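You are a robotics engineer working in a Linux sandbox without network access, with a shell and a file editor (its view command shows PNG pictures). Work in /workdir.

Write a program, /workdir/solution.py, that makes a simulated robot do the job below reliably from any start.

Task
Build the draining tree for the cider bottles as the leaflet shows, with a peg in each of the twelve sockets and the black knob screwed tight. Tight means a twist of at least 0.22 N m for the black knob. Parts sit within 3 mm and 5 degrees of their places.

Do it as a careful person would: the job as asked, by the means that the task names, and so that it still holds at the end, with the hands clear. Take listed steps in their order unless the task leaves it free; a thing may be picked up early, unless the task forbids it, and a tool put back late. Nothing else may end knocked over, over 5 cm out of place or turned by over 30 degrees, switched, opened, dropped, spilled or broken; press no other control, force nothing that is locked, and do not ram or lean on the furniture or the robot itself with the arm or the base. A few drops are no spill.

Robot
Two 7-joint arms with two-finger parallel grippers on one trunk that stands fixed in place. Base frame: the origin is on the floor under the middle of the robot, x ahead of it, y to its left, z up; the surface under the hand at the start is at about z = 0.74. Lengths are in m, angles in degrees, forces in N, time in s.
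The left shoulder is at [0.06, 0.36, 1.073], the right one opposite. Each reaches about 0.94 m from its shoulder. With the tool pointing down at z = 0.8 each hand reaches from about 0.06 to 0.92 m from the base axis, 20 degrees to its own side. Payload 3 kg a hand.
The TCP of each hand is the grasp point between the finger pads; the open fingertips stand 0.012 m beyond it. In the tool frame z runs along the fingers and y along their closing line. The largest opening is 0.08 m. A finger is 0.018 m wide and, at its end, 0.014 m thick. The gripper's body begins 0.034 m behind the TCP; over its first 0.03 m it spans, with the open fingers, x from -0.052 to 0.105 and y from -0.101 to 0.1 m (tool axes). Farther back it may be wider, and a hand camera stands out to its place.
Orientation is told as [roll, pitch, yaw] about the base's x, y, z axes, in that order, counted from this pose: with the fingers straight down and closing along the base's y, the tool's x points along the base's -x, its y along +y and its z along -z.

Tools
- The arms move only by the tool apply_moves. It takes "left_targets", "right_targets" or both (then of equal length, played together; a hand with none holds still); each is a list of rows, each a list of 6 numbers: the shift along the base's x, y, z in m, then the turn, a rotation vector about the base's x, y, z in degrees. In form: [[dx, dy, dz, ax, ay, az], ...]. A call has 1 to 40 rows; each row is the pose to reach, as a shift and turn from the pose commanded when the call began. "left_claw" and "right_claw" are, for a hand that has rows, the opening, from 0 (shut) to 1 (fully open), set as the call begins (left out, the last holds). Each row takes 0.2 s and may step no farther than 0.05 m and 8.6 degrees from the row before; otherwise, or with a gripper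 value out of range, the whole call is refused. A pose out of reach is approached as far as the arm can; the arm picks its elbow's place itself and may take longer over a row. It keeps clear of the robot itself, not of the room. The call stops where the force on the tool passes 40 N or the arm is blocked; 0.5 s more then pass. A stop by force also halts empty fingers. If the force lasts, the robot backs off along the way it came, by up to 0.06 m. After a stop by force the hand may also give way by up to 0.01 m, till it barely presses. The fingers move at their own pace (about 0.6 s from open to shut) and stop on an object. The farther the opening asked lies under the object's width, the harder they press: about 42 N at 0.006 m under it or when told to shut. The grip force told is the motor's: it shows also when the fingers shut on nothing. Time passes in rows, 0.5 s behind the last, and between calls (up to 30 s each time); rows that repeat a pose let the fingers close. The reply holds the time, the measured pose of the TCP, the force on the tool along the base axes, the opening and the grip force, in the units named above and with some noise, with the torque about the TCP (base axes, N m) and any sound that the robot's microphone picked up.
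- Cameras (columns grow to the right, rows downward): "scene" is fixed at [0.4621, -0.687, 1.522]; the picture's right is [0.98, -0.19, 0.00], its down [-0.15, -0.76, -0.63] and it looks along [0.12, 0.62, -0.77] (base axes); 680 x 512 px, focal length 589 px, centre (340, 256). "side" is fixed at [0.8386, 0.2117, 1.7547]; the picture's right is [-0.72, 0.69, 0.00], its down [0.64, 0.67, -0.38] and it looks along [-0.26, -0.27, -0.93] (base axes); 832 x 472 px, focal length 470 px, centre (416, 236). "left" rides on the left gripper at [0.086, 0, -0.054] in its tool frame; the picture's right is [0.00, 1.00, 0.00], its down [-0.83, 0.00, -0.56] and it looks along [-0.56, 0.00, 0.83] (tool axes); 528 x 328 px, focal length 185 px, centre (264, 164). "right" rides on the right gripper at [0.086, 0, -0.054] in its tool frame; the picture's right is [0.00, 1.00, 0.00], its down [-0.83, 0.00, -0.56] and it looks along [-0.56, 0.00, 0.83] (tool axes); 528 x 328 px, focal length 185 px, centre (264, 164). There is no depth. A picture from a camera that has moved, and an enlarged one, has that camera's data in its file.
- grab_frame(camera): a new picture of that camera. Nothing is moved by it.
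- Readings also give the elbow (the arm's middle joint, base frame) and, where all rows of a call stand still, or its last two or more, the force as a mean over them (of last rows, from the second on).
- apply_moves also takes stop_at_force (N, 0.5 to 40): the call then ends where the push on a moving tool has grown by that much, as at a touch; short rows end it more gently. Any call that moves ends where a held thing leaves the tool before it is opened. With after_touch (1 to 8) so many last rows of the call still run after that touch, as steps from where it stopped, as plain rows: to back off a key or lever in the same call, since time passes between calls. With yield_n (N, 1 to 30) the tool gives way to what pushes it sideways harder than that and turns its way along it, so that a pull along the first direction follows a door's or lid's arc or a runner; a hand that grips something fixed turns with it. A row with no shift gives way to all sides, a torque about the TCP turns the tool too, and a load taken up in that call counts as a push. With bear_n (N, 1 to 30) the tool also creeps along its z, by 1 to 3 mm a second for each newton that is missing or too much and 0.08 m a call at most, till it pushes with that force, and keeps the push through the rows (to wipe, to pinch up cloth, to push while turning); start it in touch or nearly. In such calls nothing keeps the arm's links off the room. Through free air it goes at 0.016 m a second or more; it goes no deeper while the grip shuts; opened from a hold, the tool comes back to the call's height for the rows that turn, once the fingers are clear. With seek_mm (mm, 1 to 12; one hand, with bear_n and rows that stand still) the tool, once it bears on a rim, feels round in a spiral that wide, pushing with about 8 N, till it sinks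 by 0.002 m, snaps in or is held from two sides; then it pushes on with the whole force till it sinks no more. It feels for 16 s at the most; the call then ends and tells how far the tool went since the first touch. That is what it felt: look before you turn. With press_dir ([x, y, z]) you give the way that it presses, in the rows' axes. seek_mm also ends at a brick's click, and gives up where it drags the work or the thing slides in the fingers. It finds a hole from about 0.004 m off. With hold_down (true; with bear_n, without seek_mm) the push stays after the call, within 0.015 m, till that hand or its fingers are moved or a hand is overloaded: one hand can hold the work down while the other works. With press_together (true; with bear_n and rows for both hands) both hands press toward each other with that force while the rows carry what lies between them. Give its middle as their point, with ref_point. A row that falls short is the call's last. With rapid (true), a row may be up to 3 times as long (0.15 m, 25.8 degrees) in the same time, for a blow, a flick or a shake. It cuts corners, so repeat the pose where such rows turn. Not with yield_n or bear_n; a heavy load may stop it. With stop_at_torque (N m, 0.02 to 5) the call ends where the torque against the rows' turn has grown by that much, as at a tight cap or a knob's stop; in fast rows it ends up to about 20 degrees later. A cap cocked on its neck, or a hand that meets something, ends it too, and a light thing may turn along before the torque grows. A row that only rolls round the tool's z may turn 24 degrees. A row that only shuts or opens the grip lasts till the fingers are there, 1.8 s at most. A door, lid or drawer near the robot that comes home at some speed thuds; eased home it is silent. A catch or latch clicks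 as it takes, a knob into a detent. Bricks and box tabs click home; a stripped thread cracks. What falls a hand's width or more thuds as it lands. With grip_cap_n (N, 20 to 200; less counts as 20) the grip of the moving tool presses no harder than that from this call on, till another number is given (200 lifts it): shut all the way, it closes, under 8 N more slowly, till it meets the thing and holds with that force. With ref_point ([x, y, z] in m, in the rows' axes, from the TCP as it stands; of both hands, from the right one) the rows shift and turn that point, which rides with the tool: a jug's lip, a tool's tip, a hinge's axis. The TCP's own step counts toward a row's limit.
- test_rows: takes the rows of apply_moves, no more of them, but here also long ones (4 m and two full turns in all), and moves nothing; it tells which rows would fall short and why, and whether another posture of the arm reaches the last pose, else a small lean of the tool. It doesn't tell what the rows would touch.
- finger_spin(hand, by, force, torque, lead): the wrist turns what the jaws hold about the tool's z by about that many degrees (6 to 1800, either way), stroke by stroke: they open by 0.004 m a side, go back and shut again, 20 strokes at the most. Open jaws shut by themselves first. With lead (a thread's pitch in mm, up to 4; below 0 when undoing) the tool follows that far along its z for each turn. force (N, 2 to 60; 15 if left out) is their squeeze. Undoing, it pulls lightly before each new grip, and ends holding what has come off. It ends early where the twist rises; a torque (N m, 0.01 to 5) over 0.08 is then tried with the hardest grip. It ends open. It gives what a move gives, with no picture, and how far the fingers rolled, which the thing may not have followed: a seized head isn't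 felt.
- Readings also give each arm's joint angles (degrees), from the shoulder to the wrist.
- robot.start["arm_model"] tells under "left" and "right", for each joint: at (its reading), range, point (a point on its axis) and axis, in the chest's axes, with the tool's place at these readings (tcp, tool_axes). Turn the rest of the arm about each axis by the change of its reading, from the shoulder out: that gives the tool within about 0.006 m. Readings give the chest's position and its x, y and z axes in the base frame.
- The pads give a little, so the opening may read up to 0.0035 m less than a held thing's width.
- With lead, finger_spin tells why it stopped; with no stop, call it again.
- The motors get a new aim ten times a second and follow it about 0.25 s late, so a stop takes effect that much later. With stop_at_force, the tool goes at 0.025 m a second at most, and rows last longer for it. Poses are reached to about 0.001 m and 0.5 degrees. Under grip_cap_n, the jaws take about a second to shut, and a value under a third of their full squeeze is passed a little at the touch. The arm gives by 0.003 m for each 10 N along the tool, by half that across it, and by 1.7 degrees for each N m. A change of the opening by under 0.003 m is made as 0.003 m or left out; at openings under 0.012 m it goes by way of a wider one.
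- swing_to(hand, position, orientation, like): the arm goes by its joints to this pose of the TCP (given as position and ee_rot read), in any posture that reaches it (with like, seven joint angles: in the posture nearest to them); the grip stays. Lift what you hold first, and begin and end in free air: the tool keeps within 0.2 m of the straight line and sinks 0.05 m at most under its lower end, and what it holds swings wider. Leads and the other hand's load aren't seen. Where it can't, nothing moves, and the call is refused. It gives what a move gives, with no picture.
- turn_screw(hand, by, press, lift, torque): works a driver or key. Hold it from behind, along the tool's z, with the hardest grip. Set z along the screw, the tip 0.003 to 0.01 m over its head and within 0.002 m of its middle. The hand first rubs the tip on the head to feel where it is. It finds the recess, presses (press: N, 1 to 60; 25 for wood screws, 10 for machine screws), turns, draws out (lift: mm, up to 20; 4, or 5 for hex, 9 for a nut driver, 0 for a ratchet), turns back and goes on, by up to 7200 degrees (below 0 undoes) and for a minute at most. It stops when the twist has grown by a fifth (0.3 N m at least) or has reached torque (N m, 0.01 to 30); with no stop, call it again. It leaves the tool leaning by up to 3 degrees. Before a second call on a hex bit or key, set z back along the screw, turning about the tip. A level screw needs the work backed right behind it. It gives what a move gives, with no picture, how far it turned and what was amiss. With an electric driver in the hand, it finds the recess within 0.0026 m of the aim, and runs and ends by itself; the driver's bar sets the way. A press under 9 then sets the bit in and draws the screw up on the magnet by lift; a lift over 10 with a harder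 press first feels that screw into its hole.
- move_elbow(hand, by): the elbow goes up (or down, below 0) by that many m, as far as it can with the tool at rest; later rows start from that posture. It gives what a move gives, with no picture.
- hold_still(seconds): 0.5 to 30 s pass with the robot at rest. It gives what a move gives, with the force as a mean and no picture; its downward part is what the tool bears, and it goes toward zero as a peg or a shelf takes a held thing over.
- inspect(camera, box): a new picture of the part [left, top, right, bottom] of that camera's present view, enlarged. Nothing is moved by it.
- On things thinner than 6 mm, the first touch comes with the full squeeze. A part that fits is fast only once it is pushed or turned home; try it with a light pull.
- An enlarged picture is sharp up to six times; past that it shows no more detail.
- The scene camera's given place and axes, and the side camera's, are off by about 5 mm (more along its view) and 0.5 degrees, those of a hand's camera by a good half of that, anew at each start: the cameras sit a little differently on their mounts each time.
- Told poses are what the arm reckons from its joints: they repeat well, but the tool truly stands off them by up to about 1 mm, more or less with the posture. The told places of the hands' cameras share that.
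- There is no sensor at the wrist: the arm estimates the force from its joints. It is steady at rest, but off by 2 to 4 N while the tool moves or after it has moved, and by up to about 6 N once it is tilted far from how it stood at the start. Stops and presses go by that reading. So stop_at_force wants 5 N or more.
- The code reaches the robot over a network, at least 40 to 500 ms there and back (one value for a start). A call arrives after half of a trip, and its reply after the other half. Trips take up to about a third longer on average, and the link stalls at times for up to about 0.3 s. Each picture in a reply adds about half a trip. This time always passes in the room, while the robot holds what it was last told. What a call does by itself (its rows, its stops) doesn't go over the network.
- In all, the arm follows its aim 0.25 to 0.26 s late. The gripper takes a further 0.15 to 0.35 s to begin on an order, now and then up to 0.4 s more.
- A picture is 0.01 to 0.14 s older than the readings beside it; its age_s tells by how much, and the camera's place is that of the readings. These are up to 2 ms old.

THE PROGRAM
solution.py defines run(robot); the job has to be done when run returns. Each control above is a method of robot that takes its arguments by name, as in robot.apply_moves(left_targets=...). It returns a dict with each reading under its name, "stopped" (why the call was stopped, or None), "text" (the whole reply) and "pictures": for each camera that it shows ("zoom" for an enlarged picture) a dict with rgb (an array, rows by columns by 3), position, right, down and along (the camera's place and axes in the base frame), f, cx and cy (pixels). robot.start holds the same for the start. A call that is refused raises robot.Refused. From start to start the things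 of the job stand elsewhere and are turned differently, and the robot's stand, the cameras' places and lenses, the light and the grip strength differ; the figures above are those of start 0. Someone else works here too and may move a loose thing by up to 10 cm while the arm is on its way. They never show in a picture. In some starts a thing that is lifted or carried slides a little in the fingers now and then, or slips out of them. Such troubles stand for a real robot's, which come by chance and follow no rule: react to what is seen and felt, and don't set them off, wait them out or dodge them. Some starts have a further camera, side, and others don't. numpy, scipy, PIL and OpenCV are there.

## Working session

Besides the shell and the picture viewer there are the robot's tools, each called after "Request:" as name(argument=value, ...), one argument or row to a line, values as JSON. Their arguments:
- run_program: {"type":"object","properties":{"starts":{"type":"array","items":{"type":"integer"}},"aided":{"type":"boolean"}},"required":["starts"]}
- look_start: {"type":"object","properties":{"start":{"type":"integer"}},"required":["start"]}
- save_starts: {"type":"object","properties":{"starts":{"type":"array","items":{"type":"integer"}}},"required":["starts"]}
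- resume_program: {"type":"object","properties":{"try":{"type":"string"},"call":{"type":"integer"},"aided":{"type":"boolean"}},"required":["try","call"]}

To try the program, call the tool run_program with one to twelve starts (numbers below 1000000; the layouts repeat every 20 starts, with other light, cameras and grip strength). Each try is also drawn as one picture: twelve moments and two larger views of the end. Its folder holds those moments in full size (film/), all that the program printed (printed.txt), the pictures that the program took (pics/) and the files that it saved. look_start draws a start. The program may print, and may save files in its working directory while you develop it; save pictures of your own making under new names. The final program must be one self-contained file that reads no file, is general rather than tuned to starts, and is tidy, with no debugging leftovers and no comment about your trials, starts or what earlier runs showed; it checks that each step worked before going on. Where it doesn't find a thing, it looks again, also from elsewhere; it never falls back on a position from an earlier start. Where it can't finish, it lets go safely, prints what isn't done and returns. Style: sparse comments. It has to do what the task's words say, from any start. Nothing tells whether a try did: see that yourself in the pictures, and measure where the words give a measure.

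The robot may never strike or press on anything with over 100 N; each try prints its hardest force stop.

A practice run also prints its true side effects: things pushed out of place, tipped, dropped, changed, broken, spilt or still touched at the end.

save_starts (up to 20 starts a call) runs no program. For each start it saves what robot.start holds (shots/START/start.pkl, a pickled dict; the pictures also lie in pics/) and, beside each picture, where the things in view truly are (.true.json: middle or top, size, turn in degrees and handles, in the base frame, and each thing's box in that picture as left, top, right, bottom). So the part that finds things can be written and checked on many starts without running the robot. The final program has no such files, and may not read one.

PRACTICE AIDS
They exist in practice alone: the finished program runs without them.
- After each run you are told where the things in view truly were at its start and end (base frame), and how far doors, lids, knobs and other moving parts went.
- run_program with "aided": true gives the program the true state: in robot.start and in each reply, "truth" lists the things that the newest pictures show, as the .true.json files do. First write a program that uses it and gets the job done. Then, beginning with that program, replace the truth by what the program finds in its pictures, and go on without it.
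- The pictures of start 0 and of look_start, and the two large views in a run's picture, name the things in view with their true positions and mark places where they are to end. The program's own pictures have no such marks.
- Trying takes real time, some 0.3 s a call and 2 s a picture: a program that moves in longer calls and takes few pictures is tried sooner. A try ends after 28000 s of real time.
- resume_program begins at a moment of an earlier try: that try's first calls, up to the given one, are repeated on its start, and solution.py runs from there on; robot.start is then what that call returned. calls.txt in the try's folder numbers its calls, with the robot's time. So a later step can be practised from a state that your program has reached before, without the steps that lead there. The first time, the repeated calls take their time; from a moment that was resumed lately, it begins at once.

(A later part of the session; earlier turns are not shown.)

```bash
cd /workdir && ls && wc -l src/* && cat mk.sh && cat ed.py && cat lg.sh
```

```text
__pycache__
b_fall.py
b_fall2.py
b_fall3.py
b_hold.py
b_hold2.py
b_hold3.py
b_hold4.py
b_hold5.py
b_hold6.py
b_hold7.py
bench.py
crop.py
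dbg.py
e1.py
e2.py
e3.py
e4.py
e5.py
ed.py
ex
exp_drop.py
feas.py
hold3.pkl
hold6.pkl
knobfit.py
lay
lg.sh
lib.py
list.txt
mk
mk.sh
mock.py
mont.py
pics
rect.py
rt.py
runs
sh.py
shots
solution.py
src
src_v1
src_v2
src_v3
src_v4
start0
t1.py
t10.py
t11.py
t12.py
t13.py
t14.py
t15.py
t16.out
t16.py
t17.py
t18.py
t19.py
t2.py
t20.py
t21.py
t3.py
t4.py
t5.py
t6.py
t7.py
t8.py
t9.py
v
v1.png
v1.py
v2.png
   79 src/a_math.py
  250 src/b_shapes.py
  256 src/c_vision.py
  130 src/d_fallen.py
   75 src/k_kin.py
  238 src/l_plan.py
  148 src/m_hand.py
  156 src/n_scene.py
  302 src/o_eyes.py
  276 src/p_job.py
  110 src/z_debug.py
   26 src/z_drop.txt
 2046 total
#!/bin/bash
# mk.sh [final | drop SEED MAX 'dict of chances']
cd /workdir; cat src/[a-y]_*.py > lib.py; cp lib.py solution.py
if [ "$1" != final ]; then cat src/z_debug.py >> solution.py; fi
if [ "$1" = drop ]; then cat src/z_drop.txt >> solution.py; echo "_SEED, _MAX = $2, $3; _P.update($4)" >> solution.py; fi
python3 -m py_compile solution.py
def sub(f,a,b,n=1):
    f='/workdir/'+f; s=open(f).read(); assert s.count(a)>=1,(f,a); open(f,'w').write(s.replace(a,b) if n==0 else s.replace(a,b,n))
def between(f,a,b,new):
    f='/workdir/'+f; s=open(f).read(); i=s.index(a); j=s.index(b,i) if b else len(s); open(f,'w').write(s[:i]+new+s[j:])
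#!/bin/bash
# condensed log: anomalies only
for d in "$@"; do echo "== $d"; grep -v 'grip gap\|\] plan \|\] survey\|bring last \|finger_spin  \[\|rose to the torque\|apply_moves stopped in row [0-9]* ([a-z]* hand): the force on the tool changed\|feed left -\?[0-3]\.' $d/log.txt | awk '!/fit#/ || /share 0\.[0-4]/' | sed 's/  */ /g' | cut -c1-${W:-170}; done
```

```bash
cd /workdir && cat src/a_math.py src/b_shapes.py src/c_vision.py
```

```text
"""Builds the bottle draining tree: hub, six pegs, spacer, hub, washer, knob, six pegs."""
from collections import namedtuple
from copy import copy
from functools import cached_property

import cv2
import numpy as np
from numpy.linalg import inv
from scipy.ndimage import gaussian_filter1d
from scipy.sparse.csgraph import dijkstra
from scipy.spatial import cKDTree
from scipy.spatial.transform import Rotation

HANDS = ("left", "right")
UP = np.array([0.0, 0.0, 1.0])
DOWNWARD = np.diag([-1.0, 1.0, -1.0])


# ---------------------------------------------------------------- geometry

def unit(v):
    v = np.asarray(v, float)
    return v / np.maximum(np.linalg.norm(v, axis=-1, keepdims=True), 1e-12)


def norm(v):
    return np.linalg.norm(v, axis=-1)


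def rot(vector):
    return Rotation.from_rotvec(np.array(vector, float), degrees=True).as_matrix()


def rotvec(R):
    return Rotation.from_matrix(R).as_rotvec(degrees=True)


def pose(p=(0, 0, 0), R=np.eye(3)):
    T = np.eye(4)
    T[:3, :3], T[:3, 3] = R, p
    return T


def apply(T, points):
    return np.asarray(points, float) @ T[:3, :3].T + T[:3, 3]


def spin(angle):
    return pose(R=rot([0, 0, angle]))


def rise(height):
    return pose([0, 0, height])


def tool(heading, tilt):
    """Fingers lean by tilt toward heading; a positive tilt lowers the camera's side."""
    return rot([0, 0, heading]) @ rot([0, -tilt, 0]) @ DOWNWARD


def yaw_of(T):
    return np.degrees(np.arctan2(T[1, 0], T[0, 0]))


def lean_of(T):
    return np.degrees(np.arccos(np.clip(T[2, 2], -1, 1)))


def level(T, z):
    return pose([T[0, 3], T[1, 3], z]) @ spin(yaw_of(T))


def along(direction, distances):
    """Shifts by each of the distances, as poses."""
    return np.array([pose(np.asarray(direction) * d) for d in distances])


def wrap(angle, period):
    return (angle + period / 2) % period - period / 2


# ---------------------------------------------------------------- colours

def ramp(value, low, high):
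    return np.clip((value - low) / (high - low), 0, 1)


def excess(rgb, a, b):
    return (rgb[..., a] - rgb[..., b]) / (rgb[..., a] + rgb[..., b] + 10)


def red(rgb):
    return ramp(excess(rgb, 0, 1), 0.16, 0.3)


def yellow(rgb):
    return ramp(excess(rgb, 1, 2) - 1.3 * np.abs(excess(rgb, 0, 1)), 0.06, 0.14)


def blue(rgb):
    return ramp(excess(rgb, 2, 1), 0.075, 0.13)


def black(rgb):
    return ramp(rgb.max(-1), 125, 80) * ramp(np.abs(excess(rgb, 0, 2)), 0.14, 0.07)


def warm(rgb):
    return ramp(excess(rgb, 0, 2), -0.08, 0.02) * ramp(rgb[..., 0], 35, 70)


def enamel(rgb):
    return np.maximum(warm(rgb), ramp(rgb[..., 0], 120, 145))


def wood(rgb):
    return ramp(excess(rgb, 0, 2), 0.07, 0.15) * (1 - red(rgb))


def red_or_wood(rgb):
    return np.maximum(red(rgb), wood(rgb))


def table_colour(rgb):
    return ramp(excess(rgb, 2, 0), 0.03, 0.08)


def any_colour(rgb):
    return np.ones(rgb.shape[:-1], np.float32)


# ---------------------------------------------------------------- shapes

class Shape:
    """A union of cylinders (end, end, radius), boxes (low, high) and bare edges (end, end, way inward).

    alike tells how much the shape's colour just outside an edge speaks against that edge,
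    rough how far the true edge may lie from the shape's.
    """

    def __init__(self, colour, cylinders=(), boxes=(), edges=(), spacing=0.0015, alike=1.0, rough=0.0005):
        self.colour, self.spacing, self.alike, self.rough = colour, spacing, alike, rough
        self.edges = np.array(edges, float)
        self.cylinders = [(np.array(a, float), np.array(b, float), r) for a, b, r in cylinders]
        self.boxes = [(np.array(a, float), np.array(b, float)) for a, b in boxes]

    @cached_property
    def middle(self):
        return (self.balls[:, :3].min(0) + self.balls[:, :3].max(0)) / 2

    @cached_property
    def radius(self):
        return (norm(self.balls[:, :3] - self.middle) + self.balls[:, 3]).max() + 0.001

    @cached_property
    def balls(self):
        """Rows of (x, y, z, radius) that stand for the shape as an obstacle."""
        rows = []
        for a, b, r in self.cylinders:
            axis, length = unit(b - a), norm(b - a)
            e1 = unit(np.cross(axis, [0.3, 1, 0]))
            t = np.linspace(0, 2 * np.pi, int(1000 * r) + 2, endpoint=False)[:, None]
            ring = r * (np.cos(t) * e1 + np.sin(t) * np.cross(axis, e1))
            steps = int(length / 0.007) + 2
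            if r < 0.01:
                rows += [[*(a + d * axis), r] for d in np.linspace(r, length - r, steps)]
            for centre in np.linspace(a, b, 2 if r < 0.01 else steps):
                rows += [[*p, 0] for p in centre + ring]
        for low, high in self.boxes:
            ticks = [np.linspace(a, b, int((b - a) / (4 * self.spacing)) + 2) for a, b in zip(low, high)]
            rows += [[*p, 0] for p in np.stack(np.meshgrid(*ticks), -1).reshape(-1, 3)]
        return np.array(rows)

    def hits(self, eye, rays):
        """Distance at which each ray enters the shape."""
        first = np.full(len(rays), np.inf)
        for a, b, r in self.cylinders:
            axis, w = unit(b - a), eye - a
            h, rate = w @ axis, rays @ axis + 1e-12
            square, half = np.maximum(1 - rate ** 2, 1e-12), rays @ w - rate * h
            root = np.sqrt(np.maximum(half ** 2 - square * (w @ w - h * h - r * r), 0))
            caps = np.stack([-h / rate, (norm(b - a) - h) / rate])
            enter = np.maximum((-half - root) / square, caps.min(0))
            leave = np.minimum((-half + root) / square, caps.max(0))
            first = np.where((enter < leave) & (leave > 0), np.minimum(first, enter), first)
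        for low, high in self.boxes:
            t = (np.stack([low, high])[:, None] - eye) / (rays + 1e-12)
            enter, leave = t.min(0).max(1), t.max(0).min(1)
            first = np.where((enter < leave) & (leave > 0), np.minimum(first, enter), first)
        return first

    def outline(self, eye):
        """Points of the silhouette seen from eye, and the way outward at each."""
        points, tangents, inner = [], [], []

        def line(a, b, inside):
            n = np.clip(int(norm(b - a) / self.spacing), 1, 24)
            points.append(a + (np.arange(n)[:, None] + 0.5) / n * (b - a))
            tangents.append(np.tile(b - a, (n, 1)))
            inner.append(points[-1] + inside)

        for a, b, r in self.cylinders:
            axis = unit(b - a)
            w = eye - a - (eye - a) @ axis * axis + 1e-9
            e1 = unit(w)
            e2 = np.cross(axis, e1)
            c = min(r / norm(w), 1)
            for side in (1, -1):
                out = r * (c * e1 + side * np.sqrt(1 - c * c) * e2)
                line(a + out, b + out, -out)
            t = np.linspace(0, 2 * np.pi, int(2 * np.pi * r / self.spacing) + 6, endpoint=False)[:, None]
            for end in (a, b):
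                points.append(end + r * (np.cos(t) * e1 + np.sin(t) * e2))
                tangents.append(np.cos(t) * e2 - np.sin(t) * e1)
                inner.append(np.tile(end, (len(t), 1)))
        for low, high in self.boxes:
            for k, i, j in np.ndindex(3, 2, 2):
                a = low + (high - low) * np.roll([0, i, j], k)
                b = low + (high - low) * np.roll([1, i, j], k)
                line(a, b, (low + high - a - b) / 2)
        for edge in self.edges:
            line(*edge)
        points, tangents, inner = map(np.vstack, (points, tangents, inner))
        out = unit(np.cross(tangents, points - eye))
        out *= np.sign(((points - inner) * out).sum(1, keepdims=True))
        keep = np.isinf(self.hits(eye, unit(points + 0.0002 * out - eye)))
        keep &= np.isinf(self.hits(eye, unit(points + 0.001 * out - eye)))
        return points[keep], out[keep]


def upright(*steps):
    return [((0, 0, low), (0, 0, high), r) for low, high, r in steps]


TABLE = 0.74
BOSS_TOP, SHOULDER, ROD_TOP = 0.030, 0.2125, 0.232
DISH_FLOOR, BLOCK = 0.0078, np.array([0.07, 0.044, 0.03])
PEG_LENGTH, SOCKET_DEPTH = 0.11, 0.030
HEIGHTS = {"hub": 0.066, "spacer": 0.045, "washer": 0.010, "knob": 0.034}
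LEAFLET_LEAN = pose(R=rot([0, 28.5, 0]))
SOCKETS = [spin(60 * k) @ pose([0.0363, 0, 0.0342], rot([0, 35, 0])) for k in range(6)]
HOLES = [pose([x, y, 0.004]) for x in (-0.048, 0, 0.048) for y in (-0.024, 0.024)]

SHAPES = {
    "hub": Shape(red, upright((0, 0.066, 0.0129), (0, 0.005, 0.025))
                 + [(apply(S, [0, 0, -0.034]), S[:3, 3], 0.0083) for S in SOCKETS]),
    "spacer": Shape(blue, upright((0, 0.045, 0.013))),
    "washer": Shape(yellow, upright((0, 0.010, 0.017))),
    "knob": Shape(black, upright((0, 0.0192, 0.0119), (0.0192, 0.0318, 0.0194), (0.0318, 0.034, 0.017)), rough=0.0011),
    "peg": Shape(wood, upright((0.0017, 0.1083, 0.005), (0, PEG_LENGTH, 0.0037)), alike=0.6),
    "dish": Shape(enamel, upright((0.021, 0.022, 0.1088)), spacing=0.005),
    "rod": Shape(any_colour, upright((BOSS_TOP, SHOULDER, 0.006), (SHOULDER, 0.2315, 0.004)), alike=0),
    "boss": Shape(enamel, upright((DISH_FLOOR, BOSS_TOP, 0.018))),
    "block": Shape(wood, boxes=[(BLOCK * [-1, -1, 0], BLOCK)], spacing=0.003),
    "leaflet": Shape(warm, boxes=[((-0.001, -0.21, 0), (0.001, 0.21, 0.3))], spacing=0.005),
}


def mirrored(boxes):
    return boxes + [((a[0], -b[1], a[2]), (b[0], -a[1], b[2])) for a, b in boxes]


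PAD_CORNERS = np.array([[8.7, 0, 9.0], [8.7, 9.33, 9.0], [8.7, 9.33, -6.05],
                        [8.7, 8.17, -6.05], [-8.7, 8.17, -6.05], [-8.7, 0, -6.05]]) / 1000


def pads(gap):
    """The straight edges of the black finger pads, as the hand camera sees them."""
    edges = []
    for side in (1, -1):
        c = (PAD_CORNERS + [0, gap / 2, 0]) * [1, side, 1]
        for i, inward in ((0, (0, 0, -1)), (1, (0, -side, 0)), (3, (0, -side, 0)), (4, (1, 0, 0))):
            edges.append((0.88 * c[i] + 0.12 * c[i + 1], 0.12 * c[i] + 0.88 * c[i + 1], inward))
    return Shape(black, edges=edges, spacing=0.0005)


def gripper(gap):
    y = gap / 2
    fingers = [((-0.009, y, -0.006), (0.009, y + 0.014, 0.012)),
               ((-0.0105, y + 0.005, -0.02), (0.0105, y + 0.022, -0.006)),
               ((-0.0105, y, -0.036), (0.0105, y + 0.027, -0.02))]
    body = [((-0.021, -0.102, -0.11), (0.021, 0.102, -0.034)),
            ((-0.052, -0.015, -0.081), (-0.021, 0.015, -0.044)),
            ((0.021, -0.009, -0.102), (0.078, 0.009, -0.064)),
            ((-0.046, -0.046, -0.26), (0.046, 0.046, -0.105)),
            ((-0.04, -0.1, -0.155), (0.04, 0.1, -0.1))]
    return Shape(any_colour, boxes=mirrored(fingers) + body, spacing=0.05)


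Body = namedtuple("Body", "shape T")


class Thing:
    """Something on the table. base is what carries it; askew tells that it doesn't simply stand upright."""

    def __init__(self, kind, T, base=None):
        self.kind, self.shape, self.T, self.base = kind, SHAPES[kind], T, base
        self.askew = self.lost = False
        self.tries = 0

    @property
    def points(self):
        return apply(self.T, self.shape.balls[:, :3])

    @property
    def middle(self):
        return apply(self.T, self.shape.middle)

    def balls_at(self, T):
        return np.column_stack([apply(T, self.shape.balls[:, :3]), self.shape.balls[:, 3]])


def with_pegs(hub, pegs):
    """One shape for a hub and the pegs in it."""
    cylinders = [(*apply(inv(hub.T) @ peg.T, [a, b]), r) for peg in pegs for a, b, r in peg.shape.cylinders]
    return Shape(red_or_wood, hub.shape.cylinders + cylinders, alike=0.6) if pegs else hub.shape


def floor_under(points, things):
    """Height of the table, the dish or the block under each point."""
    floor = np.full(points.shape[:-1], TABLE)
    for thing in things:
        if thing.kind in ("dish", "block") and not thing.lost:
            local = apply(inv(thing.T), points)[..., :2]
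            if thing.kind == "dish":
                floor += np.interp(norm(local), [0.095, 0.104, 0.108, 0.109], [DISH_FLOOR, 0.02, 0.02, 0])
            else:
                floor += BLOCK[2] * (np.abs(local) < BLOCK[:2]).all(-1)
    return floor


# ---------------------------------------------------------------- pictures

EDGE_BIAS = 0.5


class View:
    """A picture with its camera's pose, and the bodies that may hide things in it."""

    def __init__(self, picture, camera, gain=1.0, blockers=()):
        self.rgb = np.asarray(picture["rgb"], np.float32) * np.float32(gain)
        self.f, self.centre = picture["f"], np.array([picture["cx"], picture["cy"]])
        self.size = np.array(self.rgb.shape[1::-1])
        self.camera, self.eye, self.blockers = camera, camera[:3, 3], list(blockers)
        self.smooth, self.maps = cv2.GaussianBlur(self.rgb, (0, 0), 0.8), {}

    def project(self, points):
        q = (points - self.eye) @ self.camera[:3, :3]
        return self.centre + self.f * q[..., :2] / np.maximum(q[..., 2:], 1e-4)

    def ray(self, pixels):
        return unit((pixels - self.centre) / self.f @ self.camera[:3, :2].T + self.camera[:3, 2])

    def ground(self, pixels, z):
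        rays = self.ray(pixels)
        return self.eye + rays * (z - self.eye[2]) / np.minimum(rays[..., 2:], -1e-3)

    def inside(self, pixels, border=0):
        return ((pixels > border) & (pixels < self.size - border)).all(-1)

    def sees(self, points):
        seen = self.inside(self.project(points), 3)
        rays, distance = unit(points - self.eye), norm(points - self.eye)
        for body in self.blockers:
            eye = apply(inv(body.T), self.eye)
            local = rays @ body.T[:3, :3]
            near = seen & (norm(np.cross(local, body.shape.middle - eye)) < body.shape.radius)
            if near.any():
                seen[near] = body.shape.hits(eye, local[near]) > distance[near]
        return seen

    def overlooks(self, points):
        """Whether the camera looks down on the points steeply enough to tell their place."""
        return unit(self.eye - points)[..., 2] > 0.45

    def without(self, *things):
        view = copy(self)
        view.blockers = [b for b in self.blockers if not any(b is t for t in things)]
        return view

    def colour_map(self, colour):
        if colour not in self.maps:
            self.maps[colour] = colour(self.smooth).astype(np.float32)
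        return self.maps[colour]

    def outline(self, shape, T):
        points, out = shape.outline(apply(inv(T), self.eye))
        seen = self.sees(apply(T, points + 0.001 * out)) & self.sees(apply(T, points - 0.001 * out))
        return points[seen], out[seen]

    def lattice(self):
        return np.stack(np.meshgrid(*[np.arange(2, n, 4.0) for n in self.size]), -1)

    def coverage(self, colour):
        """The colour map, and which of its pixels aren't hidden."""
        points = self.ground(self.lattice(), TABLE + 0.002)
        seen = self.sees(points.reshape(-1, 3)).reshape(points.shape[:2])
        return self.colour_map(colour), cv2.resize(seen.astype(np.float32), tuple(self.size))


def sample(image, pixels):
    pixels = np.clip(pixels - 0.5, -10, 5000).astype(np.float32)
    return cv2.remap(image, pixels[..., 0], pixels[..., 1], cv2.INTER_LINEAR, borderMode=cv2.BORDER_REPLICATE)


def contrast(a, b):
    """From 0 to 1: how plainly two colours differ."""
    difference = np.square(a - b).sum(-1)
    return difference / (difference + np.square(0.04 * (a + b).sum(-1) / 2 + 5))


def vote(views, shape, T, shifts, band):
    """For each shift of the pose: how well the shape's colour ends in an edge at its outline."""
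    total, count = np.zeros(len(shifts)), 0
    for view in views:
        points, out = view.outline(shape, T)
        if len(points):
            every = slice(None, None, 1 + len(points) // 170)
            inner, outer = (view.project(apply(T, (points + b * out)[every]) + shifts[:, None]) for b in (-band, band))
            colour = view.colour_map(shape.colour)
            edge = contrast(sample(view.smooth, inner), sample(view.smooth, outer))
            total += (sample(colour, inner) * (1 + edge) - shape.alike * sample(colour, outer)).sum(1) / 2
            count += inner.shape[1]
    return total / (count + 10)


def sweep(views, shape, poses, shifts, band=0.002, penalty=0.0):
    """The best of the poses and shifts, and its vote."""
    votes = np.array([vote(views, shape, T, shifts, band) for T in poses]) - penalty
    i, j = np.unravel_index(votes.argmax(), votes.shape)
    return pose(shifts[j]) @ poses[i], votes[i, j]


def grid(reach, step, a=(1, 0, 0), b=(0, 1, 0)):
    t = np.arange(-round(reach / step), round(reach / step) + 1) * step
    return (t[:, None, None] * np.array(a) + t[None, :, None] * np.array(b)).reshape(-1, 3)


def find_edges(view, shape, pixels, normals, reach):
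    """How far along each normal the shape's edge lies, and whether there is one."""
    step, pad = 0.5, 8
    t = np.arange(-int(reach / step) - pad, int(reach / step) + pad + 1) * step
    lines = pixels[:, None] + t[:, None] * normals[:, None]
    across = normals[:, None, ::-1] * [1, -1]
    profile = sum(sample(view.rgb, lines + k * across) for k in (-1.2, 0, 1.2)) / 3
    slope = norm(gaussian_filter1d(profile, 1.0 / step, axis=1, order=1)) / step
    colour = shape.colour(gaussian_filter1d(profile, 0.7 / step, axis=1))
    score = np.sqrt(slope) * (0.3 + 0.7 * np.maximum(np.roll(colour, 5, 1) - shape.alike * np.roll(colour, -5, 1), 0))
    score *= (slope >= np.roll(slope, 1, 1)) & (slope > np.roll(slope, -1, 1)) & (slope > 1.5)
    score *= 1 - 0.5 * (t / t[-1]) ** 2
    i, j = np.arange(len(pixels)), score[:, pad:-pad].argmax(1) + pad
    a, b, c = slope[i, j - 1], slope[i, j], slope[i, j + 1]
    return t[j] + step * 0.5 * (a - c) / np.minimum(a - 2 * b + c, -1e-6), score[i, j] > 0.5


def fit(views, parts, sigma, frame, reaches=(0.003, 0.002, 0.001, 0.0006)):
    """Moves the (shape, pose) parts as one, about frame, till their outlines lie on the edges.

    sigma tells how far they may shift (m) and turn (degrees). All edges may also seem a little wider
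    or narrower. Returns the motion and the share of the visible outline that lies on an edge.
    """
    def motion(z):
        return frame @ pose(z[:3] * sigma[:3], rot(z[3:] * sigma[3:])) @ inv(frame)

    sigma, z = np.array(sigma, float), np.zeros(6)
    for reach in reaches:
        M, nudged = motion(z), [motion(z + 1e-3 * e) for e in np.eye(6)]
        gaps, slopes, slack, wanted = [], [], [], 0
        for view in views:
            for shape, T in parts:
                points, out = view.outline(shape, M @ T)
                if len(points) == 0:
                    continue
                pixels = view.project(apply(M @ T, points))
                normals = unit(view.project(apply(M @ T, points + 1e-4 * out)) - pixels)
                scale = view.f / np.median(norm(apply(M @ T, points) - view.eye))
                offset, found = find_edges(view, shape, pixels, normals, max(2.0, reach * scale))
                moved = np.stack([view.project(apply(N @ T, points)) - pixels for N in nudged], 2)
                slopes.append((moved * normals[..., None]).sum(1)[found] / 1e-3)
                gaps.append(offset[found])
                slack.append(np.full(found.sum(), max(1.0, shape.rough * scale)))
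                wanted += len(points)
        if sum(map(len, gaps)) < 8:
            return M, 0.0
        gaps, J, slack = np.concatenate(gaps), np.vstack(slopes), np.concatenate(slack)
        J, z, step = np.column_stack([J, np.full(len(J), EDGE_BIAS)]), np.append(z, 0), np.zeros(7)
        for _ in range(8):
            error = J @ step - gaps
            spread = max(0.4, 1.48 * np.median(np.abs(error)))
            weight = 1 / (1 + (error / (1.5 * spread)) ** 2) ** 2 / (8 * spread ** 2)
            step = np.linalg.solve(J.T @ (weight[:, None] * J) + np.eye(7), J.T @ (weight * gaps) - z)
        z = (z + step)[:6]
    return motion(z), (np.abs(J @ step - gaps) < slack).sum() / max(wanted, 30)


MOUNT = pose([0.086, 0, -0.054], rot([0, -34.2, 0]) @ rot([0, 0, 90]))


def mount_from_pads(picture, gap, gain):
    """The hand camera's pose in the tool frame, and how well the finger pads bear it out."""
    view = View(picture, MOUNT, gain)
    flat = grid(0.01, 0.001, MOUNT[:3, 0], MOUNT[:3, 1])
    shifts = np.vstack([flat + d * MOUNT[:3, 2] for d in np.arange(-0.012, 0.0121, 0.0015)])
    T, _ = sweep([view], pads(gap), [np.eye(4)], shifts, 0.001)
    M, share = fit([view], [(pads(gap), T)], [0.003] * 3 + [0.2] * 3, MOUNT, (0.0015, 0.001, 0.0006, 0.0005))
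    return inv(M @ T) @ MOUNT, share


# ---------------------------------------------------------------- searching the table

CELL = 0.004
FLOOR = np.stack(np.meshgrid(np.arange(0.15, 1.2, CELL), np.arange(-0.8, 0.85, CELL), [0.0], indexing="ij"), -1)[:, :, 0]
TABLE_COLOUR = np.array([85.0, 105.0, 118.0])
TABLE_SIZE = np.array([0.7, 1.25])

# height and radius of the patch of colour, yaws to try, width of the band across the outline
Looks = namedtuple("Looks", "height radius yaws band")
LOOKS = {
    "dish": Looks(0.02, 0.105, [0], 0.006),
    "block": Looks(0.03, 0.05, range(0, 180, 6), 0.004),
    "hub": Looks(0.03, 0.03, range(0, 60, 10), 0.003),
    "spacer": Looks(0.025, 0.014, [0], 0.003),
    "washer": Looks(0.008, 0.016, [0], 0.003),
    "knob": Looks(0.025, 0.019, [0], 0.003),
}


def white_balance(view):
    points = grid(0.2, 0.02, (1, 0, 0), (0, 2, 0)) + [0.65, 0, TABLE]
    rgb = sample(view.rgb, view.project(points[view.sees(points)])[None])[0]
    cool = excess(rgb, 2, 0)
    return TABLE_COLOUR / np.median(rgb[cool >= np.median(cool)], 0)


def plan_view(views, colour, height):
    """The colour's strength over the table's cells, as far as the views show them."""
    total, weight = 0, 1e-3
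    for view in views:
        pixels = view.project(FLOOR + (TABLE + height) * UP)
        strength, seen = (sample(m, pixels) for m in view.coverage(colour))
        seen *= view.inside(pixels)
        total, weight = total + strength * seen, weight + seen
    return total / weight


def table_bounds(views):
    top = plan_view(views, table_colour, 0) > 0.5
    rows, columns = (np.flatnonzero(n > 0.08 * n.max()) for n in (top.sum(1), top.sum(0)))
    low, high = FLOOR[rows[0], columns[0], :2], FLOOR[rows[-1], columns[-1], :2]
    return low, np.maximum(high, low + TABLE_SIZE)


def patches(views, colour, height, radius, allowed, count):
    """Centres of the strongest patches of that colour and size."""
    strength = plan_view(views, colour, height).astype(np.float32)
    sigma = 0.6 * radius / CELL
    peaks = cv2.GaussianBlur(strength, (0, 0), sigma) - cv2.GaussianBlur(strength, (0, 0), 1.7 * sigma)
    peaks *= allowed
    for _ in range(count):
        best = np.unravel_index(peaks.argmax(), peaks.shape)
        if peaks[best] < 0.03:
            return
        yield FLOOR[best] + TABLE * UP
        peaks *= norm(FLOOR - FLOOR[best]) > 1.2 * radius


def search(views, kind, allowed, count=5):
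    """Places where a thing of that kind may stand, as (vote, pose), the likeliest first."""
    shape, looks, found = SHAPES[kind], LOOKS[kind], []
    for centre in patches(views, shape.colour, looks.height, looks.radius, allowed, count):
        shifts = grid(0.012 + looks.radius / 3, looks.band * 0.7)
        T, score = sweep(views, shape, [pose(centre) @ spin(a) for a in looks.yaws], shifts, looks.band)
        found.append((score, T))
    return sorted(found, key=lambda f: -f[0])


def search_leaflet(views, far_edge):
    found, shape = [], SHAPES["leaflet"]
    for x in far_edge - np.array([0.18, 0.3, 0.42]):
        for y in np.arange(-0.36, 0.4, 0.12):
            poses = [pose([x, y, TABLE]) @ spin(a) @ LEAFLET_LEAN for a in range(-20, 21, 5)]
            found.append(sweep(views, shape, poses, grid(0.06, 0.012), 0.012))
    T = max(found, key=lambda f: f[1])[0]
    return sweep(views, shape, [T @ inv(LEAFLET_LEAN) @ spin(a) @ LEAFLET_LEAN for a in range(-4, 5)],
                 grid(0.024, 0.004), 0.004)
```

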